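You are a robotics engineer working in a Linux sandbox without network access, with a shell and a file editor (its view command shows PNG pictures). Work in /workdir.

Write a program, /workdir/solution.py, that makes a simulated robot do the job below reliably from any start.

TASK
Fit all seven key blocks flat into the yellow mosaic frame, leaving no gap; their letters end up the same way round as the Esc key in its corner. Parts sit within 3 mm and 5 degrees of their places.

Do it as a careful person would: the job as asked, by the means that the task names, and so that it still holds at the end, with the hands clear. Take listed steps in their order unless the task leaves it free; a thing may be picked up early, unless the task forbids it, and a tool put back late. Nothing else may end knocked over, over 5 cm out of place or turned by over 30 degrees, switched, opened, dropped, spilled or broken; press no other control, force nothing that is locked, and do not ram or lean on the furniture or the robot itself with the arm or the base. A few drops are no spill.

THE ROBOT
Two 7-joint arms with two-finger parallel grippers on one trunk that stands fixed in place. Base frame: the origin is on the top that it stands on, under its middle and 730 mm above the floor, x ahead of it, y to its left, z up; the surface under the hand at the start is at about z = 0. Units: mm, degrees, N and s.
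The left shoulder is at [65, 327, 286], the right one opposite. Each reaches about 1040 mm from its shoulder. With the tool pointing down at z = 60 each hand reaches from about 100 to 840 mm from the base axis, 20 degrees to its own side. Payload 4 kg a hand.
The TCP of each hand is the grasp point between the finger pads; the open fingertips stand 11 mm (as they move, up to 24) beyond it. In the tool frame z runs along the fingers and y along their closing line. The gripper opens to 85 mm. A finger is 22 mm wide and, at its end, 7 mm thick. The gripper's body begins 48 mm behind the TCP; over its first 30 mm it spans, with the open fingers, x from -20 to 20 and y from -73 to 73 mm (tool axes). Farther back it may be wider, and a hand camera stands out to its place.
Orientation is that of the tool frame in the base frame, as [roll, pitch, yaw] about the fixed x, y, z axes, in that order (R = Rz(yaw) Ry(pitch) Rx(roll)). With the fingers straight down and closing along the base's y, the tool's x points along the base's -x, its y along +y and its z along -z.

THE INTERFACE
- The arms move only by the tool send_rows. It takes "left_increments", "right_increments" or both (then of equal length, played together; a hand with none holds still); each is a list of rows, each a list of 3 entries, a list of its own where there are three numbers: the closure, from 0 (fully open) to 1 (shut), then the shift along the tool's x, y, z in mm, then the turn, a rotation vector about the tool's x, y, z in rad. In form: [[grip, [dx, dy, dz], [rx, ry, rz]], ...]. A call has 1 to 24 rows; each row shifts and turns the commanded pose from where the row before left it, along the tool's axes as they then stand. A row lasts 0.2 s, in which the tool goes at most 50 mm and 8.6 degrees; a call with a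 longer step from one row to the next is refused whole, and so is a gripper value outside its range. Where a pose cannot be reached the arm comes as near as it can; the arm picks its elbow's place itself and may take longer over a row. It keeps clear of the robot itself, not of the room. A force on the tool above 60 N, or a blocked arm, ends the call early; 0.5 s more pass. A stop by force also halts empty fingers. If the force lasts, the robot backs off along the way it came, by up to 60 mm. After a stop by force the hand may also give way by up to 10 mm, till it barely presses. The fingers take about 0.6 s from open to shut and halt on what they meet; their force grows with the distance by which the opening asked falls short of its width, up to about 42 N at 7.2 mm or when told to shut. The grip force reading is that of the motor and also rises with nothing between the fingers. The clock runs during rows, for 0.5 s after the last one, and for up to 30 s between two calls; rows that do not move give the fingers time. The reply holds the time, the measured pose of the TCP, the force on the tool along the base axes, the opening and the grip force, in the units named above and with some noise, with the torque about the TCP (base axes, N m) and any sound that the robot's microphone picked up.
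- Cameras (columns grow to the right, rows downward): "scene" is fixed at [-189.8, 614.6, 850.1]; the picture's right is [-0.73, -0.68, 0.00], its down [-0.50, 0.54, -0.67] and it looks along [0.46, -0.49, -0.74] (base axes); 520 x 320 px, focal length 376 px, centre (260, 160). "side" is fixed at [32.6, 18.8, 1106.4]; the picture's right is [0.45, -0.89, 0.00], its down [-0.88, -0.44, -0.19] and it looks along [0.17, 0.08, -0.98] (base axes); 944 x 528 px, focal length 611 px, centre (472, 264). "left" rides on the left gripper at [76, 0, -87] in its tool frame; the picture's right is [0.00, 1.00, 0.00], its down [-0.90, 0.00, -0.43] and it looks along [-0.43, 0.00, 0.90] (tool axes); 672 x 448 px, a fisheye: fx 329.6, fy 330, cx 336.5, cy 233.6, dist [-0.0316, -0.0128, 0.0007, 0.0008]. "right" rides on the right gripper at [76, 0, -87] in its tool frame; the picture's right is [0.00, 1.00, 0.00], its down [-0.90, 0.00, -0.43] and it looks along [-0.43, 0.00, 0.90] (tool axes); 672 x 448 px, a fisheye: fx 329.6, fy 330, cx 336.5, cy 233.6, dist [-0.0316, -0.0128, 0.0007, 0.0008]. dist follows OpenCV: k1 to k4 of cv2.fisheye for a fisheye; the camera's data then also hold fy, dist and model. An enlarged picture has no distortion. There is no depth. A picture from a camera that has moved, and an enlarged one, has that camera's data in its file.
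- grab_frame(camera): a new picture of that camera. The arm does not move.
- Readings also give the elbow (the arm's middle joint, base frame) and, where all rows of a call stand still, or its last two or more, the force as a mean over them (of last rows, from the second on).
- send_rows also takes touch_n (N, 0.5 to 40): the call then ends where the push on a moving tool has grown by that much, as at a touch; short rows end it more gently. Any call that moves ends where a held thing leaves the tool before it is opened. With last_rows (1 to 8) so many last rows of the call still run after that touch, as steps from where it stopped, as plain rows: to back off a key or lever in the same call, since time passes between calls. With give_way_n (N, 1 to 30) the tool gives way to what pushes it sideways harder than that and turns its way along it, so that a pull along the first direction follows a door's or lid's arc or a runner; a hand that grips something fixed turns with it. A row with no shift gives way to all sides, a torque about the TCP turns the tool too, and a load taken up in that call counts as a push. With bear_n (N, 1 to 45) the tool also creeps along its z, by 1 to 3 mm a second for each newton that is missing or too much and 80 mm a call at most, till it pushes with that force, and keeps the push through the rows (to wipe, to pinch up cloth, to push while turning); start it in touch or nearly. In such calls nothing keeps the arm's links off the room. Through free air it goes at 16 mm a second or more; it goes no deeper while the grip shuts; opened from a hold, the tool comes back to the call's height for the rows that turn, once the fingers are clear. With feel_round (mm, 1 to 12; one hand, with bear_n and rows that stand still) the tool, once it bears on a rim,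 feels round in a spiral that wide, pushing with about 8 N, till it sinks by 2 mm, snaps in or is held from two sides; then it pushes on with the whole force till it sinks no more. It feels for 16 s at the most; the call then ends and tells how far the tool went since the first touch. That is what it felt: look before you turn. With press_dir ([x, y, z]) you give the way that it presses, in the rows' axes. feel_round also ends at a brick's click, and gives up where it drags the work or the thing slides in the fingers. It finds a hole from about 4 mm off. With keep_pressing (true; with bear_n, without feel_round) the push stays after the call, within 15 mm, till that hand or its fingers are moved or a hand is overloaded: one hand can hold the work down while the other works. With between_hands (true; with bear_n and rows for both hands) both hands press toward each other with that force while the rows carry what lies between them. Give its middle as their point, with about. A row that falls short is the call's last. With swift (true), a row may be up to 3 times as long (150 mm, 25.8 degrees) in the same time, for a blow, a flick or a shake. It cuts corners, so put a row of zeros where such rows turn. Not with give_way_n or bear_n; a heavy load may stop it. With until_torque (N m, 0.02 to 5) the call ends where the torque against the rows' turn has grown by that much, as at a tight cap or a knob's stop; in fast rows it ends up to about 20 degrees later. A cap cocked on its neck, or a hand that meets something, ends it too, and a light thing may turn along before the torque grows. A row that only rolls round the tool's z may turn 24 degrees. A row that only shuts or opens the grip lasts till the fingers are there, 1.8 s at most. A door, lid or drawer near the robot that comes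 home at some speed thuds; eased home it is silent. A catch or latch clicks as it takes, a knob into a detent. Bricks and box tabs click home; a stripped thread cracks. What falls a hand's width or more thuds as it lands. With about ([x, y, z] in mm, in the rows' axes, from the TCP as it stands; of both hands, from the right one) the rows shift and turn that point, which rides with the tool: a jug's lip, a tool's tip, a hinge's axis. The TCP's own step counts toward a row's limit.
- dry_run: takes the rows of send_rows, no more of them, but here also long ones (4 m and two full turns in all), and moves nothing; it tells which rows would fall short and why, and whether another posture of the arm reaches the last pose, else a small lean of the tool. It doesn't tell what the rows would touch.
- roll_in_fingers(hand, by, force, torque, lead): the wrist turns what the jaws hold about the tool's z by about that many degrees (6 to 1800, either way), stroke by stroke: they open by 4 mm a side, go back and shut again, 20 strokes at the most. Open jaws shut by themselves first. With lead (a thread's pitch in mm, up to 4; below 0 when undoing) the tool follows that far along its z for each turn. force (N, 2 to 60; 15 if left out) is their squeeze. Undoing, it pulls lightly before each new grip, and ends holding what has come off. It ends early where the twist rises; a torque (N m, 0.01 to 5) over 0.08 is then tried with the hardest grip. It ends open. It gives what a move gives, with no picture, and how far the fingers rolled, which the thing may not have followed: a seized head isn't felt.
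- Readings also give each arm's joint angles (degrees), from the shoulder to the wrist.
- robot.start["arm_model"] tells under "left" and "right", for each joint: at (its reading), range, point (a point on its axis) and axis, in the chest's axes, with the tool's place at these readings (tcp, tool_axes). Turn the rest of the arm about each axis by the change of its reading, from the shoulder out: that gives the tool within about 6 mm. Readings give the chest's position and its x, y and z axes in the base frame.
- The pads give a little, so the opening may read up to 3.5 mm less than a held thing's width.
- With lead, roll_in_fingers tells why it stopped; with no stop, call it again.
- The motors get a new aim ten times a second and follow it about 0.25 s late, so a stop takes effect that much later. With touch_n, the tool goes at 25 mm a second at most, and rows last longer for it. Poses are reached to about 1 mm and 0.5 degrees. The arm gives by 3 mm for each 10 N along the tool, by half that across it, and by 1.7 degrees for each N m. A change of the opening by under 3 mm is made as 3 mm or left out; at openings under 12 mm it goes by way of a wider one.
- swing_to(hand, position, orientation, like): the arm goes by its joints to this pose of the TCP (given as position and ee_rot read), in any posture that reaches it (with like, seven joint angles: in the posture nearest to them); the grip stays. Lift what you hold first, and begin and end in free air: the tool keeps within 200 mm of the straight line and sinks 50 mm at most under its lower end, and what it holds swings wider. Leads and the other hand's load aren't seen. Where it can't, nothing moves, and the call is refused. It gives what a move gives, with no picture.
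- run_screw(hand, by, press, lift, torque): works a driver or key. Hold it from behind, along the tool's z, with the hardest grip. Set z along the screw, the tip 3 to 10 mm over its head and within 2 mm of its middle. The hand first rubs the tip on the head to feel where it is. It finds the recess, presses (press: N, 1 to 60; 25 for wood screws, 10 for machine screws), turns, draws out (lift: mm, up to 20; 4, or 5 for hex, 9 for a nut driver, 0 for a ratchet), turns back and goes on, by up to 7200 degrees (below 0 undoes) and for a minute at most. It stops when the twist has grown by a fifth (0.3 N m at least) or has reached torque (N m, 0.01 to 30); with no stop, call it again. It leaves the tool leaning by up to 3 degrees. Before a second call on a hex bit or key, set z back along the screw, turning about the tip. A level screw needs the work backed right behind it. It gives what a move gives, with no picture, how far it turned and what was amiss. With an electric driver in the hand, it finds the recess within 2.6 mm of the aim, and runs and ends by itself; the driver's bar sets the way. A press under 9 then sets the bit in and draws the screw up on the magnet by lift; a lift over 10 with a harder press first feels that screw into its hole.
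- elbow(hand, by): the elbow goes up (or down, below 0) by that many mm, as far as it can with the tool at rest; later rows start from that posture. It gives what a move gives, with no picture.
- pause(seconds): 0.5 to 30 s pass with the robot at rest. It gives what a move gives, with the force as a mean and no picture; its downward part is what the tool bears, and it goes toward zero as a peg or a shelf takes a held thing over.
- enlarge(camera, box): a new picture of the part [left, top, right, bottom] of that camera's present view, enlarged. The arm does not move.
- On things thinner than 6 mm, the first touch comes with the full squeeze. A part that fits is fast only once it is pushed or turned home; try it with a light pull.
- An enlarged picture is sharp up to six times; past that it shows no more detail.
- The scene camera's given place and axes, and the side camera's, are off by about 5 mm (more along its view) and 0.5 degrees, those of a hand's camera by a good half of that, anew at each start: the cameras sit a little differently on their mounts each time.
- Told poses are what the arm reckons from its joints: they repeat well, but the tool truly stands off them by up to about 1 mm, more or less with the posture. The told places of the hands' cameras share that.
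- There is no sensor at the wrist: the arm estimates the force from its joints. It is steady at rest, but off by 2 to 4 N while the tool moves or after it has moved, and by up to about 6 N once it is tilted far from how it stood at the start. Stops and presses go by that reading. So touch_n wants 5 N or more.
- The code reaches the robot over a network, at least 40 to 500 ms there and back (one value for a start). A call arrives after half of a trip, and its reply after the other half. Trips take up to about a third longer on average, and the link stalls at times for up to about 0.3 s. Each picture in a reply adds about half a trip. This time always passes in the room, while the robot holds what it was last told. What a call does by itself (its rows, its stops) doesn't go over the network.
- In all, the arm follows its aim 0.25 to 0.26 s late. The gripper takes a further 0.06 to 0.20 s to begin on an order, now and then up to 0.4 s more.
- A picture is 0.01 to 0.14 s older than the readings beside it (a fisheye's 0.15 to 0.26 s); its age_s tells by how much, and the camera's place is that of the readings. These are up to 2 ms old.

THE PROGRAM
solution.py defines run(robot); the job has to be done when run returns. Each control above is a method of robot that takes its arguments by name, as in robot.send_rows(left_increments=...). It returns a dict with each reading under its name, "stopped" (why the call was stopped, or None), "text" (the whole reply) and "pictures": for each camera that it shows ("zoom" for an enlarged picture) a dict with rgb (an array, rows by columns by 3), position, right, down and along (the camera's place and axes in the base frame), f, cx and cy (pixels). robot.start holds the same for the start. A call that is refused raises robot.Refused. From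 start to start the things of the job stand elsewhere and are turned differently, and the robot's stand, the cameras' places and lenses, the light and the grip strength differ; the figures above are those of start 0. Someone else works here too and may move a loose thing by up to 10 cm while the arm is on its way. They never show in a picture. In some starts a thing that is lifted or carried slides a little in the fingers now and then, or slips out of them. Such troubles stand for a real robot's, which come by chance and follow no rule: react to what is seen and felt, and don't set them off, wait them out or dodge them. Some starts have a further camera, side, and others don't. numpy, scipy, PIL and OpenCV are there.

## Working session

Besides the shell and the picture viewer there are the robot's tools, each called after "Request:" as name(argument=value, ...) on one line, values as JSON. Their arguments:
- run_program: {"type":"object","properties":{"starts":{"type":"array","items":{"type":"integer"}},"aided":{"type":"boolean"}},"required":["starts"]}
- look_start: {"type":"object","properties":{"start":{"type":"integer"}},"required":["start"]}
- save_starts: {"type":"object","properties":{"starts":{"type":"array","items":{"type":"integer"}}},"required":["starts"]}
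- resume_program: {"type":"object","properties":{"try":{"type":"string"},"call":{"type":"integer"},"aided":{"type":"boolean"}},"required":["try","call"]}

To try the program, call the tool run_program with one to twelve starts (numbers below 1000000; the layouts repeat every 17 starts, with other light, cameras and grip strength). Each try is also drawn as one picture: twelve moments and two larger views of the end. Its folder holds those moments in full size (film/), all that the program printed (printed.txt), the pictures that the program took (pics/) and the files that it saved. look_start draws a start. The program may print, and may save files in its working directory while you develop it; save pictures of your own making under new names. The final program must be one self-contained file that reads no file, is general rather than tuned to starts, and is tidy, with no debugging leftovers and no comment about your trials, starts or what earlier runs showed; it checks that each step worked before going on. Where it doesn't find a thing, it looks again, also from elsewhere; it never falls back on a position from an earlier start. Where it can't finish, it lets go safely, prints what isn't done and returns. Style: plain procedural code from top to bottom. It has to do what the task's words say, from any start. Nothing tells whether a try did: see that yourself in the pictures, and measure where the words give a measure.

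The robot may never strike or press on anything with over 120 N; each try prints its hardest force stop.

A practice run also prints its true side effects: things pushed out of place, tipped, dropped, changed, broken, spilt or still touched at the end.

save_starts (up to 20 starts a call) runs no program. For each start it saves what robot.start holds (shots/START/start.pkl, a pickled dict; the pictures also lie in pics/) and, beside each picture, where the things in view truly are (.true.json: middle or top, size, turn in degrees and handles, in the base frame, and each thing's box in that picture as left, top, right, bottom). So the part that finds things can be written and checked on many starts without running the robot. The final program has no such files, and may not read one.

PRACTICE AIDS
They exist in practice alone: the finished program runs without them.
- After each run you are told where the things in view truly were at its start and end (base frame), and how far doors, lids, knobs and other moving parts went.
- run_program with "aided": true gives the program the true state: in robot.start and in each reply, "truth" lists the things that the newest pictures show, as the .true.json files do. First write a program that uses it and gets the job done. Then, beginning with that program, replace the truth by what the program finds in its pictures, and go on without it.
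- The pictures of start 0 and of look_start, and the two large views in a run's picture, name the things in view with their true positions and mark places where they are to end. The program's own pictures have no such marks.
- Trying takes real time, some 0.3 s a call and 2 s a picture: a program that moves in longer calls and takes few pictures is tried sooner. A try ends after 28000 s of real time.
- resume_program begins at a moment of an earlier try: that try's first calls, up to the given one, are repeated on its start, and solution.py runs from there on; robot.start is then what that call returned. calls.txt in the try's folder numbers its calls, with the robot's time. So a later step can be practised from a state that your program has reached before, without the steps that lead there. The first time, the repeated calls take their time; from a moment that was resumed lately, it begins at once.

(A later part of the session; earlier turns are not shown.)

```bash
cd /workdir && sed -n 1,520p solution.py
```

```text
"""Fits the seven key blocks into the mosaic frame, working from the two hand cameras.

Things are located by fitting their shapes to the edges in enlarged pictures. Each block is taken by
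its tall key, measured again in the fingers, lowered into its place by touch, and checked from above.
Units are mm, degrees and N; poses are 4 x 4 matrices in the base frame.
"""
import contextlib
import functools
import itertools

import cv2
import numpy as np
from numpy.linalg import inv, norm
from scipy.ndimage import gaussian_filter1d
from scipy.optimize import least_squares
from scipy.spatial import ConvexHull
from scipy.spatial.transform import Rotation

HANDS = ("left", "right")

state = {}


class Setback(Exception):
    """A step did not work."""


# ---------------------------------------------------------------- poses

def shift(x=0.0, y=0.0, z=0.0):
    pose = np.eye(4)
    pose[:3, 3] = x, y, z
    return pose


def turn(x=0.0, y=0.0, z=0.0):
    """The turn by a rotation vector."""
    pose = np.eye(4)
    pose[:3, :3] = cv2.Rodrigues(np.radians([x, y, z]))[0]
    return pose


def turn_of(pose):
    return Rotation.from_matrix(pose[:3, :3]).as_rotvec(degrees=True)


def apply(pose, points):
    return np.asarray(points) @ pose[:3, :3].T + pose[:3, 3]


def heading(vector):
    return np.degrees(np.arctan2(vector[1], vector[0]))


def wrap(angle):
    return (angle + 180.0) % 360.0 - 180.0


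def tilt_of(pose):
    return np.degrees(np.arccos(np.clip(pose[2, 2], -1, 1)))


def facing(direction):
    """The least turn that makes the z axis point along the direction."""
    axis = np.array([-direction[1], direction[0], 0])
    return turn(*axis / max(norm(axis), 1e-9) * heading([direction[2], norm(axis)]))


def level(pose, height):
    """The pose laid flat at that height."""
    return shift(pose[0, 3], pose[1, 3], height) @ turn(z=heading(pose[:, 0]))


DOWN = turn(x=180)


# ---------------------------------------------------------------- shapes

# The one tiling with all letters upright: (column, row) of each block's keys in the frame, the tall key
# first. The Esc key is at (0, 0).
LAYOUT = {
    "blue": [(4, 0), (2, 0), (3, 0), (5, 0), (5, 1)],
    "red": [(2, 1), (1, 0), (1, 1), (3, 1), (2, 2)],
    "green": [(1, 3), (0, 1), (0, 2), (1, 2), (1, 4)],
    "grey": [(0, 5), (0, 3), (0, 4), (1, 5), (2, 5)],
    "black": [(5, 3), (5, 2), (4, 3), (5, 4), (5, 5)],
    "orange": [(3, 4), (2, 4), (4, 4), (3, 5), (4, 5)],
    "cream": [(3, 2), (4, 1), (4, 2), (2, 3), (3, 3)],
}
PITCH = 19.05
# Square cross-sections as (half width, height).
BASE_BOTTOM, BASE_TOP = (9.2, 0.4), (9.2, 8.1)
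LOW_CAP = [(8.7, 8.1), (6.72, 17.5)]
TALL_CAP = [(8.7, 8.1), (7.9, 15.5), (7.9, 30.8), (7.25, 32.65)]
FRAME_HALF, WELL_HALF, WELL_FLOOR, ESC_OFFSET = 79.45, 57.79, 11.3, 48.0
WELL_TOP, RIM = (WELL_HALF, 20.7), (59.38, 22.35)
SQUARE = np.array([[1, 1], [-1, 1], [-1, -1], [1, -1]])


def ring(centre, half, z):
    return np.column_stack([centre + SQUARE * half, np.full(4, z)])


def ring_edges(corners):
    return list(zip(corners, np.roll(corners, -1, axis=0)))


def planes_of(lower, upper):
    """The six planes (outward normal, offset) of the solid between two rings."""
    sides = np.cross(np.roll(lower, -1, axis=0) - lower, upper - lower)
    normals = np.vstack([sides / norm(sides, axis=1, keepdims=True), [[0, 0, -1], [0, 0, 1]]])
    points = np.vstack([lower, lower[:1], upper[:1]])
    return np.column_stack([normals, -(normals * points).sum(axis=1)])


def make_model(solids, edges=None, spacing=4.0):
    """A shape as convex solids, with points spread along its edges."""
    if edges is None:
        edges = [edge for lower, upper in solids
                 for edge in ring_edges(lower) + ring_edges(upper) + list(zip(lower, upper))]
    points, tangents = [], []
    for start, end in edges:
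        count = max(1, round(norm(end - start) / spacing))
        points += [start + (end - start) * (k + 0.5) / count for k in range(count)]
        tangents += [(end - start) / norm(end - start)] * count
    return dict(planes=np.array([planes_of(*solid) for solid in solids]), corners=np.array(solids).reshape(-1, 3),
                points=np.array(points), tangents=np.array(tangents),
                probes=np.vstack([points, np.mean(solids, axis=(1, 2))]))


def key_cap(centre, sections):
    rings = [ring(centre, half, z) for half, z in sections]
    solids = list(zip(rings, rings[1:]))
    slopes = [edge for lower, upper in solids[:2] for edge in zip(lower, upper)]
    return solids, ring_edges(rings[0]) + ring_edges(rings[-1]) + slopes


def block_model(name, spacing):
    """A block about the middle of its tall key's underside: x to the right, y up the letters."""
    cells = [(column - LAYOUT[name][0][0], LAYOUT[name][0][1] - row) for column, row in LAYOUT[name]]
    keys = np.multiply(cells, PITCH)
    solids, edges, paint = [], [], []
    for cell, centre in zip(cells, keys):
        sections = TALL_CAP if cell == (0, 0) else LOW_CAP
        cap_solids, cap_edges = key_cap(centre, sections)
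        joined = np.array([[(cell[0] + x, cell[1]) in cells, (cell[0], cell[1] + y) in cells] for x, y in SQUARE])
        lower, upper = (ring(centre, np.where(joined, PITCH - half, half), z) for half, z in (BASE_BOTTOM, BASE_TOP))
        solids += cap_solids + [(lower, upper)]
        edges += cap_edges + [edge for k, edge in enumerate(zip(lower, upper)) if not joined[k].any()]
        edges += [edge for k, edge in enumerate(ring_edges(lower)) if not joined[k, (k + 1) % 2]]
        paint += list(ring(centre, 5.3, sections[-1][1]))
        paint += [sum(edge) / 2 for z in range(13, int(sections[-1][1]), 7)
                  for edge in ring_edges(ring(centre, 8.2, z))]
    model = make_model(solids, edges, spacing)
    nearest_key = norm(model["points"][:, None, :2] - keys, axis=2).argmin(axis=1)
    return dict(model, keys=keys, paint=np.array(paint), parts=nearest_key)


def frame_model():
    """The frame about the middle of its underside, with the Esc key at -x, +y."""
    esc = np.array([-ESC_OFFSET, ESC_OFFSET])
    solids, edges = key_cap(esc, [(half, WELL_FLOOR + z) for half, z in LOW_CAP])
    solids.append([ring(esc, half, WELL_FLOOR + z) for half, z in (BASE_BOTTOM, BASE_TOP)])
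    solids.append([ring(0, FRAME_HALF, 0), ring(0, FRAME_HALF, WELL_FLOOR)])
    for yaw, sections in itertools.product((0, 90, 180, 270), (((WELL_HALF, 0), WELL_TOP), (WELL_TOP, RIM))):
        wall = [ring([(FRAME_HALF + inner) / 2, 0], [(FRAME_HALF - inner) / 2, FRAME_HALF], z) for inner, z in sections]
        solids.append(apply(turn(z=yaw), wall))
    for half, z in ((FRAME_HALF, 0), (FRAME_HALF, RIM[1]), RIM, WELL_TOP, (WELL_HALF, WELL_FLOOR)):
        edges += ring_edges(ring(0, half, z))
    model = make_model(solids, edges)
    return dict(model, parts=np.int_(abs(model["points"][:, :2] - esc).max(axis=1) < 9))


def fingertip(opening):
    """How far the fingertips stand beyond the TCP."""
    return np.interp(opening, [17, 30, 43, 60, 85], [24.3, 23.6, 22.3, 19.3, 11.2])


def finger_solids(opening):
    """The pads, their brackets, the links and the palm, in the tool frame."""
    tip, pad = fingertip(opening), opening / 2
    solids = [[ring(0, [40, 48], -130), ring(0, [20, 40], -48)]]
    for side, sections in itertools.product((-1, 1), (
            ((11, pad, pad + 7.5, tip - 38), (11, pad, pad + 7.5, tip)),
            ((13.5, pad + 1, pad + 24, tip - 60), (13.5, pad + 1, pad + 14, tip - 11)),
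            ((20, 5, 73, -78), (15, pad + 5, pad + 32, tip - 42)))):
        solids.append([ring([0, side * (near + far) / 2], [half, (far - near) / 2], z)
                       for half, near, far, z in sections])
    return solids


@functools.cache
def hand_model(opening):
    """The fingers with the wrist and what is mounted on it."""
    mounted = [[ring([x, 0], half, back), ring([x, 0], half, front)] for x, half, back, front in (
        (0, 46, -340, -130), (55, [25, 48], -160, -115), (72, [28, 16], -115, -80), (-52, [14, 22], -115, -68))]
    return make_model(finger_solids(opening) + mounted, spacing=5.0)


KEY_WIDTH = 2 * TALL_CAP[1][0]
FULL_OPENING, LEAVING_OPENING, TAKING_PLAY = 85.0, 23.0, 16.0
BLOCKS = {name: block_model(name, 3.0) for name in LAYOUT}
COARSE_BLOCKS = {name: block_model(name, 6.0) for name in LAYOUT}
FRAME = frame_model()


def middle_of(model, pose):
    return apply(pose, model["corners"].mean(axis=0))


def lowest_of(model, pose):
    return apply(pose, model["corners"])[:, 2].min()


def gap_between(model, pose, other):
    return norm(apply(pose, model["corners"]) - apply(other, model["corners"]), axis=1).max()


def touching(model, pose, other, other_pose, margin):
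    """Whether two shapes come nearer to each other than the margin."""
    relative = inv(other_pose) @ pose
    for points, solid in ((apply(relative, model["probes"]), other), (apply(inv(relative), other["probes"]), model)):
        points = points[((points > solid["corners"].min(axis=0) - margin)
                         & (points < solid["corners"].max(axis=0) + margin)).all(axis=1)]
        if (solid["planes"][..., :3] @ points.T + solid["planes"][..., 3:] < margin).all(axis=1).any():
            return True
    return False


# ---------------------------------------------------------------- fitting a shape to a picture

# A small change of a pose is a shift and a turn; the turn counts as the way that a point goes at LEVER mm.
LEVER = 30.0
ANY_CHANGE = np.eye(6)
FLAT_CHANGE = ANY_CHANGE[:, [0, 1, 2, 5]]


def changes_of(pose):
    """The shifts along and the turns about the pose's own axes."""
    return np.kron(np.eye(2), pose[:3, :3])


def make_view(picture, correction=np.eye(4)):
    """A picture with its camera: the pose as told, and as corrected."""
    told = shift(*picture["position"])
    axes = np.column_stack([picture["right"], picture["down"], picture["along"]])
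    told[:3, :3] = Rotation.from_matrix(axes).as_matrix()
    return dict(told=told, camera=told @ correction, image=picture["rgb"].astype(np.float32), blurred={},
                focal=np.array([picture["f"], picture.get("fy", picture["f"])]),
                centre=np.array([picture["cx"], picture["cy"]]), fisheye=picture.get("dist"))


def project(view, points):
    """Pixel indices (column, row) of points."""
    local = apply(inv(view["camera"]), points)
    if view["fisheye"] is None:
        flat = local[..., :2] / np.maximum(local[..., 2:], 1.0)
    else:
        radius = norm(local[..., :2], axis=-1, keepdims=True) + 1e-9
        angle = np.arctan2(radius, local[..., 2:])
        flat = local[..., :2] / radius * angle * np.polyval([*view["fisheye"][::-1], 1], angle ** 2)
    return flat * view["focal"] + view["centre"] - 0.5


def pixels_per_mm(view, point):
    return view["focal"][0] / norm(point - view["camera"][:3, 3])


def in_picture(view, pixels):
    return ((pixels > 4) & (pixels < np.array(view["image"].shape[1::-1]) - 4)).all(axis=-1)


def sample(view, pixels, blur):
    """The colours at a two-dimensional array of pixels, blurred by about so many pixels."""
    grade = max(0, round(2 * np.log2(blur / 0.7)))
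    if grade not in view["blurred"]:
        view["blurred"][grade] = cv2.GaussianBlur(view["image"], (0, 0), 0.7 * 2 ** (grade / 2))
    return cv2.remap(view["blurred"][grade], pixels.astype(np.float32), None, cv2.INTER_LINEAR,
                     borderMode=cv2.BORDER_REPLICATE)


def hidden(points, eye, planes, slack):
    """Which points one of the solids, shrunk by the slack, hides from the eye."""
    normals = np.float32(planes[..., :3].reshape(-1, 3))
    depth = normals @ np.float32(points.T) + np.float32(planes[..., 3].reshape(-1, 1) + slack)
    slope = normals @ np.float32(eye - points).T + np.float32(1e-9)
    crossing = (-depth / slope).reshape(len(planes), 6, len(points))
    entering = (slope < 0).reshape(crossing.shape)
    enter = np.where(entering, crossing, 0).max(axis=1)
    leave = np.where(entering, 1, crossing).min(axis=1)
    return (np.maximum(enter, 0) < leave).any(axis=0)


def visible(view, model, pose, points):
    """The indices of those of the model's points that the picture shows."""
    eye = view["camera"][:3, 3]
    index = np.flatnonzero(in_picture(view, project(view, apply(pose, points)))
                           & ~hidden(points, apply(inv(pose), eye), model["planes"], 0.15))
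    return index[~hidden(apply(pose, points[index]), eye, view["cover"], -0.4)]


def edge_evidence(view, model, pose, step, count):
    """For the visible edge points: their indices, how a small change of the pose moves them across their edges,
    and the contrast at each of so many steps to either side."""
    index = visible(view, model, pose, model["points"])
    points, middle = apply(pose, model["points"][index]), middle_of(model, pose)
    pixels = project(view, points)
    along = project(view, points + model["tangents"][index] @ pose[:3, :3].T) - pixels
    keep = norm(along, axis=1) > 0.3 * pixels_per_mm(view, middle)
    if not keep.any():
        return index[keep], np.zeros((0, 6)), np.zeros((0, 2 * count + 3))
    index, points, pixels, along = index[keep], points[keep], pixels[keep], along[keep]
    normals = along[:, ::-1] * [1, -1] / norm(along, axis=1, keepdims=True)
    pull = np.stack([((project(view, points + way) - pixels) * normals).sum(axis=1) for way in np.eye(3)], axis=1)
    across = pixels[:, None] + np.arange(-count - 3, count + 4)[:, None] * step * normals[:, None]
    colours = sum(sample(view, across + k * along[:, None], step) for k in (-1.2, -0.6, 0, 0.6, 1.2)) / 5
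    light = gaussian_filter1d(norm(colours, axis=2), 6, mode="nearest")[:, 2:-2] + 60
    slopes = np.hstack([pull, np.cross(points - middle, pull) / LEVER])
    return index, slopes, norm(colours[:, 4:] - colours[:, :-4], axis=2) / light


def edge_strengths(views, model, pose, step, count):
    """The evidence of all views together, with the strength of an edge at each step."""
    evidence = [edge_evidence(view, model, pose, step, count) for view in views]
    index, slopes, contrast = map(np.concatenate, zip(*evidence))
    middle = contrast[:, 1:-1]
    peak = (middle >= contrast[:, :-2]) & (middle > contrast[:, 2:])
    return index, slopes, contrast, peak * middle ** 2 / (middle ** 2 + 0.05 ** 2)


def changed(model, pose, change):
    middle = middle_of(model, pose)
    return shift(*middle + change[:3]) @ turn(*np.degrees(change[3:] / LEVER)) @ shift(*-middle) @ pose


def fit_pose(views, model, pose, free=ANY_CHANGE, reaches=(1.2, 0.8, 0.5)):
    """Pull the model's edges onto those in the pictures. Gives the pose and its support: the share of edges met,
    on the whole and in the weakest part."""
    scale = pixels_per_mm(views[0], middle_of(model, pose))
    for reach in np.maximum(np.repeat(reaches, 2) * scale, 1.8):
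        step = max(0.6, reach / 7)
        count = int(np.ceil(reach / step))
        index, slopes, contrast, strength = edge_strengths(views, model, pose, step, count)
        if len(index) < 30:
            return pose, 0.0
        steps, rows = np.arange(-count, count + 1) * step, np.arange(len(index))
        best = (strength * (1 + np.minimum(contrast[:, 1:-1], 0.4)) * np.exp(-(steps / reach) ** 2)).argmax(axis=1)
        before, peak, after = (contrast[rows, best + k] for k in range(3))
        between = (before - after) / np.minimum(2 * (before + after) - 4 * peak, -1e-6)
        misses = offsets = steps[best] + step * np.clip(between, -0.5, 0.5)
        strength, slopes = strength[rows, best], slopes @ free
        for _ in range(4):
            weighted = slopes.T * strength / (1 + (misses / (0.35 * reach)) ** 2) ** 2
            change = np.linalg.solve(weighted @ slopes + 0.01 * scale ** 2 * np.eye(len(weighted)), weighted @ offsets)
            misses = offsets - slopes @ change
        pose = changed(model, pose, free @ change)
    met = strength * np.exp(-(misses / max(0.4 * scale, 1.2)) ** 2)
    parts = model["parts"][index]
    by_part = (np.bincount(parts, met) + 4 * met.mean()) / (np.bincount(parts) + 4)
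    return pose, (met.mean() + by_part.min()) / 2


def rival_poses(views, model, pose, free):
    """Other poses nearby that meet many edges, found by a swarm that climbs the edges' strength."""
    scale = pixels_per_mm(views[0], middle_of(model, pose))
    step = max(0.6, 0.2 * scale)
    reach = int(6 * scale / step)
    index, slopes, _, strength = edge_strengths(views, model, pose, step, reach)
    if len(index) < 30:
        return []
    slopes, rows = slopes @ free / step, np.arange(len(index))
    basis = inv(np.linalg.cholesky(slopes.T @ slopes / len(rows) + 0.01 * np.eye(slopes.shape[1]))).T
    slopes = slopes @ basis
    swarm = np.random.default_rng(0).normal(0, reach / 4 / np.sqrt(len(basis)), (400, len(basis)))
    for width in (3.0, 2.0, 1.3):
        hills = np.minimum(gaussian_filter1d(strength, width) * width * 2.5, 1)
        rise = np.gradient(hills, axis=1)
        for _ in range(8):
            columns = np.clip(swarm @ slopes.T + reach + 0.5, 0, 2 * reach).astype(int)
            swarm += 2 * width ** 2 * rise[rows, columns] @ slopes / len(rows)
    leaders = []
    for member in swarm[np.argsort(-hills[rows, columns].sum(axis=1))]:
        if len(leaders) < 3 and all(norm(member - leader) > 1.5 for leader in leaders):
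            leaders.append(member)
    return [changed(model, pose, free @ basis @ leader) for leader in leaders]


def best_fit(views, model, poses, free=ANY_CHANGE):
    """The best fit at or near any of the poses, and its support."""
    fits = sorted((fit_pose(views, model, pose, free) for pose in poses), key=lambda fit: -fit[1])
    best, seeds = fits[0], [pose for pose, _ in fits[:2]]
    for _ in range(4):
        rivals = [fit_pose(views, model, rival, free, (0.8, 0.5))
                  for seed in seeds for rival in rival_poses(views, model, seed, free)]
        last, best = best, max(rivals + [best], key=lambda fit: fit[1])
        if best[1] < last[1] + 0.01:
            break
        seeds = [best[0]]
    return best


# ---------------------------------------------------------------- telling a block in any attitude

# Red less green and green less blue, over the brightness; black, grey and cream are all plain.
TINTS = {"red": (0.56, 0.04), "orange": (0.41, 0.2), "green": (-0.3, 0.3), "blue": (-0.12, -0.2), "plain": (0.07, 0.09)}
DIRECTIONS, CELL, HALF_CELLS, LEEWAY = 12, 1.5, 56, 16


def has_colour(view, name, pose):
    """Whether the keys show the block's colour, as far as they show at all."""
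    model = BLOCKS[name]
    points = model["paint"][visible(view, model, pose, model["paint"])]
    if len(points) < 4:
        return True
    colours = sample(view, project(view, apply(pose, points))[None], 1)[0]
    tint = np.median(-np.diff(colours, axis=1) / (colours.max(axis=1, keepdims=True) + 20), axis=0)
    return min(TINTS, key=lambda kind: norm(tint - TINTS[kind])) == (name if name in TINTS else "plain")


def edge_tensor(colours):
    """Each cell's squared contrast, and the same times the cosine and sine of twice its direction."""
    light = norm(colours, axis=2, keepdims=True) + 60
    across, down = (cv2.Sobel(colours, -1, *order, scale=0.25) / light for order in ((1, 0), (0, 1)))
    return [part.sum(axis=2) for part in (across ** 2 + down ** 2, across ** 2 - down ** 2, 2 * across * down)]


def edge_maps(view, plane):
    """How much edge of each direction there is in the cells of a square patch of the plane."""
    steps = (np.arange(3 * (2 * HALF_CELLS + 1)) - 3 * HALF_CELLS - 1) * CELL / 3
    pixels = project(view, apply(plane, np.stack(np.meshgrid(steps, steps, [0]), axis=-1)[:, :, 0]))
    patch = sample(view, pixels, 0.3 * pixels_per_mm(view, plane[:3, 3]))
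    total, cosine, sine = (cv2.GaussianBlur(part, (0, 0), 1.0) for part in edge_tensor(patch))
    strength = np.hypot(cosine, sine) / (total + 0.05 ** 2) * in_picture(view, pixels)
    angle = np.arctan2(sine, cosine)
    maps = [strength * np.exp(-5 - 5 * np.cos(angle - 2 * np.pi * k / DIRECTIONS)) for k in range(DIRECTIONS)]
    maps = np.array([cv2.GaussianBlur(cv2.dilate(one, np.ones((3, 3))), (0, 0), 1.5)[1::3, 1::3] for one in maps])
    return np.uint8(100 + 150 * (maps - 0.6 * maps.mean(axis=0)))


def sphere_points(count):
    heights = 1 - (2 * np.arange(count) + 1) / count
    radii, angles = np.sqrt(1 - heights ** 2), np.arange(count) * np.pi * (3 - np.sqrt(5))
    return np.column_stack([radii * np.cos(angles), radii * np.sin(angles), heights])


def likely_poses(view, name, spot, tilts):
    """The few poses of the block near the spot, within a range of tilts, whose edges agree best with the picture."""
    model = COARSE_BLOCKS[name]
    middle, ray = model["corners"].mean(axis=0), spot - view["camera"][:3, 3]
    plane = shift(*spot) @ facing(ray)
    size = 2 * LEEWAY + 1
    windows = np.lib.stride_tricks.sliding_window_view(edge_maps(view, plane), (size, size), axis=(1, 2))
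    rolls = np.arange(0, 360, 6)
    spins = np.exp(1j * np.radians(rolls))
    found = []
    for direction in sphere_points(340):
        aspect = inv(facing(direction)) @ shift(*-middle)
        up = (complex(*aspect[:2, 2]) * spins * complex(*plane[2, :2]).conjugate()).real + aspect[2, 2] * plane[2, 2]
        wanted = (up <= np.cos(np.radians(tilts[0]))) & (up >= np.cos(np.radians(tilts[1])))
        if not wanted.any():
            continue
        seen = ~hidden(model["points"], middle - direction * norm(ray), model["planes"], 0.15)
        ends = apply(aspect, [model["points"][seen], (model["points"] + model["tangents"])[seen]])
        flat = (ends[..., 0] + 1j * ends[..., 1]) / (1 + ends[..., 2] / norm(ray))
        long = abs(flat[1] - flat[0]) > 0.45
        cells, angles = flat[0, long] / CELL, np.angle(flat[1] - flat[0], deg=True)[long]
        for roll, spin in zip(rolls[wanted], spins[wanted]):
            rows, columns = (np.clip(np.round(part).astype(int) + HALF_CELLS - LEEWAY, 0, windows.shape[1] - 1)
                             for part in ((cells * spin).imag, (cells * spin).real))
            directions = np.round((angles + roll) * DIRECTIONS / 180).astype(int) % DIRECTIONS
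            scores = windows[directions, rows, columns].sum(axis=0, dtype=np.uint16)
            found.append((int(scores.max()) - 115 * len(cells), scores.argmax(), roll, aspect))
    poses = []
    for _, best, roll, aspect in sorted(found, key=lambda entry: -entry[0])[:200]:
        row, column = divmod(best, size)
        pose = plane @ shift((column - LEEWAY) * CELL, (row - LEEWAY) * CELL) @ turn(z=roll) @ aspect
        if len(poses) < 5 and all(gap_between(model, pose, other) > 7 for other in poses):
            poses.append(pose)
    return poses


def at_rest(model, pose):
    """The pose that a block tips into on a level surface."""
    middle = middle_of(model, pose)
    corners, down = apply(pose, model["corners"]) - middle, np.array([0.0, 0.0, -1.0])
    for _ in range(300):
        foot = corners[(corners @ down).argmax()]
        lever = foot - (foot @ down) * down
        down -= 0.02 * lever / (norm(lever) + 1e-9)
        down /= norm(down)
    faces = ConvexHull(corners).equations[:, :3]
    rest = shift(*middle) @ inv(facing(-faces[(faces @ down).argmax()])) @ shift(*-middle) @ pose
    return shift(z=lowest_of(model, pose) - lowest_of(model, rest)) @ rest


# ---------------------------------------------------------------- maps of the table, from wide pictures

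MAP_CELL, MAP_HEIGHT = 2.5, 20.0
MAP_GRID = np.stack(np.meshgrid(np.arange(-100, 950, MAP_CELL), np.arange(-900, 900, MAP_CELL), [MAP_HEIGHT],
                                indexing="ij"), axis=-1)[:, :, 0]


def map_cell(points):
    return np.int32(np.round((points[..., :2] - MAP_GRID[0, 0, :2]) / MAP_CELL))


def shrunk(mask, radius):
    return cv2.distanceTransform(np.uint8(mask), cv2.DIST_L2, 3) * MAP_CELL > radius


def table_map(view):
    """The picture laid out on the table, and which of its cells the camera really saw."""
    pixels, rays = project(view, MAP_GRID), apply(inv(view["camera"]), MAP_GRID)
    fingers = hidden(MAP_GRID[::4, ::4].reshape(-1, 3), view["camera"][:3, 3], view["cover"], -3)
    fingers = fingers.reshape(pixels[::4, ::4].shape[:2]).repeat(4, axis=0).repeat(4, axis=1)
    seen = in_picture(view, pixels) & (rays[..., 2] > 0.62 * norm(rays, axis=2)) & ~fingers
    return sample(view, pixels, 0.7), shrunk(seen, 6)


def covered_by(view, corners):
```

```bash
cd /workdir && sed -n 520,1010p solution.py
```

```text
def covered_by(view, corners):
    """The cells of the map that a thing with these corners covers in the view, with a border."""
    eye = view["camera"][:3, 3]
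    cells = map_cell(eye + (corners - eye) * (eye[2] - MAP_HEIGHT) / np.maximum(eye[2] - corners[:, 2:], 40))
    cover = cv2.fillConvexPoly(np.zeros(MAP_GRID.shape[:2], np.uint8), cv2.convexHull(cells[:, ::-1].copy()), 1)
    return ~shrunk(cover == 0, 10)


def frame_guess(colours, seen):
    """Where a yellow square ring shows best in the map, but for quarter turns."""
    red, green, blue = np.moveaxis(colours, 2, 0)
    yellow = np.float32((np.minimum(red, green) - blue) / (np.maximum(red, green) + 20))
    yellow[~seen] = np.median(yellow[seen])
    steps = np.arange(-54, 55) * MAP_CELL
    square = np.stack(np.meshgrid(steps, steps, [0], indexing="ij"), axis=-1)[:, :, 0]
    guesses = []
    for yaw in range(0, 90, 5):
        beyond = abs(apply(turn(z=-yaw), square)).max(axis=2) - (FRAME_HALF + RIM[0]) / 2
        rim, inside, outside = (cv2.filter2D(yellow, -1, np.float32(band / band.sum()))
                                for band in (abs(beyond) < 8, abs(beyond + 19) < 6, abs(beyond - 21) < 7))
        score = rim - np.maximum(inside, outside)
        guesses.append((score.max(), shift(*MAP_GRID.reshape(-1, 3)[score.argmax(), :2]) @ turn(z=yaw)))
    return max(guesses, key=lambda guess: guess[0])[1]


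def busiest_spot(colours, unexplained, whole, least):
    """The middle of the patch where edges of two directions lie densest, as on a key block; or None."""
    parts = edge_tensor(colours)
    total, cosine, sine = (cv2.GaussianBlur(part * unexplained / (parts[0] + 0.15 ** 2), (0, 0), 3) for part in parts)
    busy = cv2.GaussianBlur(total - np.hypot(cosine, sine), (0, 0), 4)
    peak = np.unravel_index((busy * whole).argmax(), busy.shape)
    if busy[peak] < least or not whole[peak]:
        return None
    spot = MAP_GRID[peak]
    for _ in range(3):
        patch = (norm(MAP_GRID - spot, axis=2) < 48) & (busy > 0.4 * busy[peak])
        spot = MAP_GRID[patch].mean(axis=0)
    return spot


# ---------------------------------------------------------------- moving the arms

UPPER_ARM, FOREARM, WRIST_TO_TCP = 421.0, 314.3, 309.5
CARRY_HEIGHT, CLOSE_HEIGHT, BASELINE = 58.0, 120.0, 0.55


def tool_pose(hand):
    pose = shift(*state["reading"][hand + "_position"])
    pose[:3, :3] = Rotation.from_euler("xyz", state["reading"][hand + "_ee_rot"], degrees=True).as_matrix()
    return pose


def wrist_of(hand, tool):
    """The wrist, seen from the shoulder."""
    return apply(tool, [0, 0, -WRIST_TO_TCP]) - state["shoulder"][hand]


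def posture(hand, tool):
    """The joint angles that give this tool pose with the elbow up."""
    wrist = wrist_of(hand, tool)
    elbow = np.arccos(np.clip((wrist @ wrist - UPPER_ARM ** 2 - FOREARM ** 2) / (2 * UPPER_ARM * FOREARM), -1, 1))
    fold = heading([UPPER_ARM + FOREARM * np.cos(elbow), FOREARM * np.sin(elbow)])
    raised = heading([wrist[2], norm(wrist[:2])]) - fold
    rest = inv(turn(z=heading(wrist)) @ turn(y=raised + np.degrees(elbow))) @ tool @ turn(z=180)
    roll, bend, spin = heading(rest[:2, 2]), tilt_of(rest), heading([-rest[2, 0], rest[2, 1]])
    if abs(roll) > 90:
        roll, bend, spin = wrap(roll + 180), -bend, wrap(spin + 180)
    side = 1 if hand == "left" else -1
    return np.array([-side * heading(wrist), raised, 0, np.degrees(elbow), side * roll, bend, side * spin])


def to_polar(hand, tool):
    """Bearing and distance of the wrist from the shoulder, height of the TCP, two leans and the tool's spin."""
    wrist = wrist_of(hand, tool)
    upright = turn(z=-heading(wrist)) @ tool @ DOWN
    lean = facing(upright[:3, 2])
    spin = heading((inv(lean) @ upright)[:, 0])
    return np.array([heading(wrist), norm(wrist[:2]), tool[2, 3], *turn_of(lean)[:2], spin])


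def from_polar(hand, polar):
    bearing, distance, height, lean_x, lean_y, spin = polar
    tool = (shift(*state["shoulder"][hand]) @ turn(z=bearing) @ shift(x=distance)
            @ turn(lean_x, lean_y) @ turn(z=spin) @ DOWN @ shift(z=WRIST_TO_TCP))
    tool[2, 3] = height
    return tool


def lifted(tool, load=None):
    """The tool pose, raised till the hand and its load (name, pose in the tool frame) clear all on the table."""
    lowest = min(lowest_of(hand_model(opening), tool) for opening in (KEY_WIDTH, FULL_OPENING))
    if load is not None:
        lowest = min(lowest, lowest_of(BLOCKS[load[0]], tool @ load[1]))
    return shift(z=max(0.0, CARRY_HEIGHT - lowest)) @ tool


def line(start, goal, step=42.0):
    """Poses along the straight way, a row apart."""
    way, twist = goal[:3, 3] - start[:3, 3], turn_of(inv(start) @ goal)
    count = int(max(norm(way) / step, norm(twist) / 7.5)) + 1
    return [shift(*way * k / count) @ start @ turn(*twist * k / count) for k in range(1, count + 1)]


def arc(hand, start, goal, load=None):
    """Poses along a way round the shoulder, clear of the table, that keeps the last joint off its limits."""
    first, last = to_polar(hand, start), to_polar(hand, goal)
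    count = 1
    while True:
        poses = [lifted(from_polar(hand, polar), load) for polar in np.linspace(first, last, count + 1)]
        if all(len(line(*pair)) == 1 for pair in zip(poses, poses[1:])):
            return line(start, poses[0]) + poses[1:]
        count += 1 + count // 8


def rows_of(hand, start, poses):
    steps = [inv(before) @ after for before, after in zip([start] + poses, poses)]
    closure = 1 - state["opening"][hand] / FULL_OPENING
    rows = [[closure, step[:3, 3].tolist(), np.radians(turn_of(step)).tolist()] for step in steps]
    return {hand + "_increments": rows}


def follow(hand, poses, **options):
    """Send the hand through the poses and let it come to rest; tells whether it went all the way."""
    poses = poses + poses[-1:]
    for first in range(0, len(poses), 24):
        part = poses[first:first + 24]
        state["reading"] = state["robot"].send_rows(**rows_of(hand, state["aim"][hand], part), **options)
        state["aim"][hand] = part[-1]
        error = inv(part[-1]) @ tool_pose(hand)
        if state["reading"]["stopped"] or norm(error[:3, 3]) > 10 or norm(turn_of(error)) > 3:
            state["aim"][hand] = tool_pose(hand)
            return False
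    return True


def can_follow(hand, poses):
    """Whether the robot itself finds the way open."""
    stride = len(poses) // 24 + 1
    try:
        reply = state["robot"].dry_run(**rows_of(hand, state["aim"][hand], poses[::-stride][::-1]))
    except state["robot"].Refused:
        return True
    return "fall short" not in reply["text"]


def move(hand, poses):
    if not follow(hand, poses):
        raise Setback(state["reading"]["stopped"] or "the arm fell short")


def raise_elbow(hand):
    """The elbow creeps sideways as the arm works, toward walls and joint limits; put it back up when it has."""
    sideways = turn(z=heading(wrist_of(hand, tool_pose(hand))))[:3, 1]
    if abs((state["reading"][hand + "_elbow"] - state["shoulder"][hand]) @ sideways) > 60:
        with contextlib.suppress(state["robot"].Refused):
            state["reading"] = state["robot"].elbow(hand=hand, by=200)


def travel(hand, goal):
    poses = arc(hand, state["aim"][hand], goal, state["load"])
    for part in np.array_split(poses, len(poses) // 17 + 1):
        move(hand, list(part))
        raise_elbow(hand)


def rise(hand):
    move(hand, line(state["aim"][hand], lifted(state["aim"][hand], state["load"])))


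def feel_to(hand, *goals, force=8.0):
    """Go slowly through the goals from where the tool is measured to be; tells whether it came through untouched."""
    state["aim"][hand] = tool_pose(hand)
    poses = [pose for pair in zip([tool_pose(hand), *goals], goals) for pose in line(*pair, 4.0)]
    return follow(hand, poses, touch_n=force)


def set_opening(hand, opening):
    state["opening"][hand] = opening
    move(hand, [state["aim"][hand]])


def straighten(hand):
    """Bring the arm into its elbow-up posture with the tool where it is."""
    tool = state["aim"][hand]
    angles = Rotation.from_matrix(tool[:3, :3]).as_euler("xyz", degrees=True)
    with contextlib.suppress(state["robot"].Refused):
        state["reading"] = state["robot"].swing_to(hand=hand, position=tool[:3, 3].tolist(),
                                                   orientation=angles.tolist(), like=posture(hand, tool).tolist())
    if state["reading"]["stopped"]:
        state["aim"][hand] = tool_pose(hand)
        raise Setback(state["reading"]["stopped"])


def beyond_room(points):
    """How far points lie outside the ground between the robot and the things, where there can be no wall."""
    if state["room"] is None:
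        return np.zeros(len(points))
    return (points[:, :2] @ state["room"][:, :2].T + state["room"][:, 2]).max(axis=1)


def off_posts(points):
    """How far points lie from the robot's own feet."""
    return norm(points[:, None, :2] - state["posts"], axis=2).min(axis=1)


def strain(hand, tool):
    """How awkward a tool pose is for the arm; infinite out of reach, at the robot's body or toward the walls."""
    reach, spin = norm(wrist_of(hand, tool)), abs(to_polar(hand, tool)[5])
    bend, corners = posture(hand, tool)[5], apply(tool, hand_model(KEY_WIDTH)["corners"])
    outside = beyond_room(corners).max()
    if not 252 < reach < 725 or spin > 168 or abs(bend) > 110 or outside > 210 or off_posts(corners).min() < 60:
        return np.inf
    return np.maximum(0, [280 - reach, reach - 680, spin - 140, 5 - bend, 3 * (outside - 150)]).sum() / 4


def best_view(hand, target, spin, height, baseline):
    """The cost and tool pose for the camera to see the target past the fingers, also from that far to either side."""
    bearing = heading(target - state["shoulder"][hand])
    options = []
    for lean, veer, tried in itertools.product((0, 8, -8, 16, -16, 26, -26), (0, 60, -60),
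                                               (spin, 0, 90, -90, 135, -135)):
        attitude = turn(z=bearing + veer) @ turn(y=lean) @ turn(z=tried - veer) @ DOWN
        tool = shift(*target) @ attitude @ shift(-15, 0, -height)
        cost = max(strain(hand, tool @ shift(y=side)) for side in {baseline, -baseline})
        options.append((cost + abs(lean) + abs(tried - spin) / 10 + abs(veer) / 20, tool))
    return min(options, key=lambda option: option[0])


def view_pose(hand, target, spin, height, baseline=0):
    cost, tool = best_view(hand, target, spin, height, baseline)
    if cost == np.inf:
        raise Setback("the place is out of reach")
    return tool


def two_view_poses(hand, target, spin, height):
    """Tool poses to the left and right of the target, the nearer one first."""
    tool = view_pose(hand, target, spin, height, BASELINE * height)
    return sorted((tool @ shift(y=side * BASELINE * height) for side in (1, -1)),
                  key=lambda pose: norm((pose - state["aim"][hand])[:3, 3]))


def spin_of(hand):
    return to_polar(hand, state["aim"][hand])[5]


def park(hand):
    """Take the hand up and out of the other one's way."""
    away_from = [state["shoulder"][other] for other in HANDS if other != hand]
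    away_from += [] if state["frame"] is None else [state["frame"][:3, 3]]
    spin = np.clip(spin_of(hand), -135, 135)
    options = [from_polar(hand, [bearing, 280, 470, 0, 0, spin]) for bearing in range(-60, 61, 15)]
    merits = [min(norm(tool[:2, 3] - point[:2]) for point in away_from) - strain(hand, tool) for tool in options]
    travel(hand, options[np.argmax(merits)])


# ---------------------------------------------------------------- looking

# The support that a fit needs: to confirm what is expected, to count as a find, and to end a search.
WEAK_SUPPORT, FAIR_SUPPORT, SURE_SUPPORT = 0.35, 0.42, 0.6


def place_of(name, frame=None):
    column, row = LAYOUT[name][0]
    return (state["frame"] if frame is None else frame) @ shift((column - 2.5) * PITCH, (2.5 - row) * PITCH, WELL_FLOOR)


def frame_top():
    return apply(state["frame"], [0, 0, RIM[1]])


def known_things(but=None):
    """The shapes and poses of the frame and the blocks, as far as they are known."""
    things = {name: (BLOCKS[name], pose) for name, pose in state["loose"].items()}
    things.update({name: (BLOCKS[name], place_of(name)) for name in state["placed"]})
    if state["frame"] is not None:
        things["frame"] = FRAME, state["frame"]
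    return [thing for name, thing in things.items() if name != but]


def view_of(name, view, spot):
    """The view with all the solids that may hide parts of the named thing at that spot."""
    near = [model["planes"] @ inv(pose) for model, pose in known_things(name) if norm(pose[:2, 3] - spot[:2]) < 130]
    return dict(view, cover=np.concatenate([view["cover"], view["load"], *near]))


def hand_view(hand, picture):
    view = make_view(picture, state["correction"].get(hand, np.eye(4)))
    fingers = [planes_of(*solid) for solid in finger_solids(state["reading"][hand + "_gripper_width"])]
    view.update(cover=np.array(fingers) @ inv(tool_pose(hand)), load=np.zeros((0, 6, 4)))
    if state["load"] is not None:
        view["load"] = BLOCKS[state["load"][0]]["planes"] @ inv(tool_pose(hand) @ state["load"][1])
    return view


def wide_view(hand):
    return hand_view(hand, state["robot"].grab_frame(camera=hand)["pictures"][hand])


def close_view(hand, spot, radius):
    """An enlarged picture of what lies within the radius of the spot."""
    camera = tool_pose(hand) @ state["mount"][hand] @ state["correction"].get(hand, np.eye(4))
    lens = dict(state["lens"][hand], camera=camera)
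    size = np.array(lens["image"].shape[1::-1])
    half = lens["focal"][0] * np.arctan(radius / norm(spot - camera[:3, 3]))
    pixel = np.clip(project(lens, spot), 0, size)
    box = np.clip([pixel - half, pixel + half], 0, size).astype(int).ravel().tolist()
    return hand_view(hand, state["robot"].enlarge(camera=hand, box=box)["pictures"]["zoom"])


def fit_frame(view, guess, free, least=FAIR_SUPPORT):
    """The frame's pose near the guess, or None."""
    views = [view_of("frame", view, guess[:3, 3])]
    rough = [fit_pose(views, FRAME, guess @ shift(*offset), free, (5, 3, 2))[0] for offset in [(0, 0), *5 * SQUARE]]
    pose, support = best_fit(views, FRAME, [guess] + rough, free)
    return pose if support > least and abs(pose[2, 3]) < 25 and tilt_of(pose) < 5 else None


def right_way_round(view, pose, bias):
    """The quarter turn of the frame that shows the Esc key and the placed blocks; the bias favours its last pose."""
    view = view_of("frame", view, pose[:3, 3])

    def evidence(turned):
        unturned = state["frame"] is not None and norm(turn_of(inv(turned) @ state["frame"])) < 45
        colours = sum(has_colour(view, name, place_of(name, turned)) for name in state["placed"])
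        return fit_pose([view], FRAME, turned)[1] + colours + bias * unturned

    return max((pose @ turn(z=angle) for angle in (0, 90, 180, 270)), key=evidence)


def find_frame(hand, colours, seen):
    """Look for the frame where a map shows it best; tells whether it is there."""
    guess = frame_guess(colours, seen)
    view = close_view(hand, guess[:3, 3], 135)
    pose = fit_frame(view, guess, ANY_CHANGE, WEAK_SUPPORT)
    if pose is not None:
        state["frame"] = level(right_way_round(view, pose, 0.25), 0)
    return pose is not None


def track_frame(hand):
    """Bring the frame's pose up to date; gives the view as seen from the frame, or None if that has been moved."""
    view = close_view(hand, frame_top(), 110)
    pose = fit_frame(view, state["frame"], FLAT_CHANGE)
    if pose is None:
        if not find_frame(hand, *table_map(wide_view(hand))):
            state["frame_lost"] = True
            raise Setback("the frame is not where it was")
        return None
    moved, state["frame"] = gap_between(FRAME, level(pose, 0), state["frame"]), level(pose, 0)
    return dict(view, camera=inv(pose) @ view["camera"]) if moved < 12 else None


def calibrate(hand):
    """Find how the camera sits on the hand, and which way round the frame lies, from three sides."""
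    sights = []
    side = np.copysign(1, spin_of(hand))
    for spin in (120 * side, 0, -120 * side):
        travel(hand, view_pose(hand, state["frame"][:3, 3], spin, 150))
        view = close_view(hand, frame_top(), 120)
        pose = fit_frame(view, state["frame"], ANY_CHANGE)
        if pose is None:
            state["frame_lost"] = True
            raise Setback("the frame is not where it was")
        pose = right_way_round(view, pose, 0.0)
        state["frame"] = level(pose, 0)
        sights.append((view["told"], inv(view["camera"]) @ pose))

    def misses(guess):
        correction, frame = shift(*guess[:3]) @ turn(*guess[3:6]), shift(*guess[6:8]) @ turn(z=guess[8])
        errors = [inv(frame) @ told @ correction @ sight for told, sight in sights]
        scaled = [[*error[:3, 3] / 0.5, *turn_of(error) / 0.1] for error in errors]
        return np.concatenate([guess[:3] / 3, guess[3:6] / 0.4] + scaled)

    result = least_squares(misses, [0] * 6 + [*state["frame"][:2, 3], heading(state["frame"][:, 0])])
    state["frame"] = shift(*result.x[6:8]) @ turn(z=result.x[8])
    if abs(result.fun[6:]).max() > 5:
        raise Setback("the views of the frame do not agree")
    state["correction"][hand] = shift(*result.x[:3]) @ turn(*result.x[3:6])


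def engage(hand):
    """Make this hand the one that works, with the other out of its way."""
    if state["active"] != hand:
        park(HANDS[hand == "left"])
        state["active"] = hand


def find_block(view, names, spot, expected=()):
    """Which of the named blocks lies near the spot: (name, pose, support), or None."""
    found = [(None, None, FAIR_SUPPORT)]
    for tilts, least in (((0, 30), FAIR_SUPPORT), ((30, 120), 0.55), ((120, 180), SURE_SUPPORT)):
        for name in names:
            model, sight = BLOCKS[name], view_of(name, view, spot)
            poses = likely_poses(sight, name, spot, tilts) + list(expected)
            poses = [pose for pose in poses if has_colour(sight, name, pose)]
            if poses:
                pose, support = best_fit([sight], model, poses + [at_rest(model, poses[0])])
                free = not any(touching(model, pose, BLOCKS[other], place_of(other), -3) for other in state["placed"])
                if support > least and free and -20 < lowest_of(model, pose) < 50 and has_colour(sight, name, pose):
                    found.append((name, pose, support))
        best = max(found, key=lambda entry: entry[2])
        if best[2] > SURE_SUPPORT:
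            break
    return best if best[0] else None


def missing_blocks():
    return [name for name in LAYOUT if name not in state["placed"] and name not in state["loose"]]


def scan(hand, least_busy):
    """Look for all that is missing in a wide picture."""
    view = wide_view(hand)
    colours, seen = table_map(view)
    state["plain"] |= seen & (cv2.GaussianBlur(edge_tensor(colours)[0], (0, 0), 1) < 0.1 ** 2)
    if state["frame_lost"] and find_frame(hand, colours, seen):
        state["frame_lost"] = False
    eye = view["camera"][:3, 3]
    whole = shrunk(seen, 30) & (norm(MAP_GRID - eye, axis=2) < 1.6 * eye[2])
    unexplained = seen & (MAP_GRID[..., 0] > 0)
    for corners in ([apply(pose, model["corners"]) for model, pose in known_things()]
                    + [np.vstack([ring(post, 45, 0), ring(post, 45, 150)]) for post in state["posts"]]):
        unexplained &= ~covered_by(view, corners)
    for _ in range(10):
        spot = busiest_spot(colours, unexplained, whole, least_busy) if missing_blocks() else None
        if spot is None:
            break
        found = find_block(close_view(hand, spot, 72), [name for name in LAYOUT if name not in state["placed"]], spot)
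        unexplained &= norm(MAP_GRID - spot, axis=2) > 30
        if found and (found[0] not in state["loose"] or found[2] > SURE_SUPPORT):
            state["loose"][found[0]] = found[1]
            unexplained &= ~covered_by(view, apply(found[1], BLOCKS[found[0]]["corners"]))


def comb(hand, name, centre):
    """Look for a block all round a spot, for where it does not stand out: on the frame, or with its keys down."""
    centre = centre * [1, 1, 0]
    travel(hand, view_pose(hand, centre, spin_of(hand), 200))
    view = close_view(hand, centre, 135)
    spots = [centre + [x, y, 30] for x, y in itertools.product((-80, -40, 0, 40, 80), repeat=2)]
    found = (None, None, FAIR_SUPPORT)
    for spot in sorted(spots, key=lambda spot: norm(spot - centre)):
        if found[2] < SURE_SUPPORT:
            found = max(found, find_block(view, [name], spot, [place_of(name)]) or found, key=lambda entry: entry[2])
    if found[0]:
        state["loose"][name] = found[1]


def nearest_hand(spot):
    """The hand that is best placed to look at the spot."""
    return min(HANDS, key=lambda hand: norm(spot[:2] - state["shoulder"][hand][:2]) - 120 * (hand == state["active"])
               + min(500, 3 * best_view(hand, spot, 0, CLOSE_HEIGHT, BASELINE * CLOSE_HEIGHT)[0]))


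def search(name=None):
    """Look from one place after another till the frame and the named block are known."""
    first = state["frame"] if state["frame_lost"] else state["last_seen"].get(name)
    lookouts = [] if first is None else [(first[:3, 3] * [1, 1, 0], 250)]
    lookouts += [(site, 360) for site in state["sites"]]
    for count, ((spot, height), spin) in enumerate(itertools.product(lookouts, (70, -110))):
        if not state["frame_lost"] and name not in missing_blocks():
            return
        hand = nearest_hand(spot)
        try:
            engage(hand)
            state["opening"][hand] = FULL_OPENING
            travel(hand, view_pose(hand, spot, spin, height))
            scan(hand, 0.13)
            if count < 2 and name in missing_blocks() and not state["frame_lost"]:
                comb(hand, name, frame_top() if count else spot)
        except Setback:
            continue
    if state["frame_lost"] or name in missing_blocks():
        raise Setback("the frame is not to be found" if state["frame_lost"] else "it is not to be found")


def survey():
    """Look over the table with both hands, and note the room that is known to be free of walls."""
    for hand in HANDS:
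        bearing, distance, *_, spin = to_polar(hand, state["aim"][hand])
        lookout = from_polar(hand, [bearing, np.clip(distance, 300, 400), 400, 0, 0, np.clip(spin, -160, 160)])
        move(hand, line(state["aim"][hand], lookout))
        straighten(hand)
    sides = {hand: np.copysign(1, spin_of(hand)) for hand in HANDS}
    for spin, hand in itertools.product((150, -30, -120, 60), HANDS):
        if state["frame_lost"] or missing_blocks():
            travel(hand, from_polar(hand, [*to_polar(hand, state["aim"][hand])[:5], spin * sides[hand]]))
            scan(hand, 0.21)
    things = [pose[:3, 3] * [1, 1, 0] for _, pose in known_things()]
    if len(things) > 3:
```

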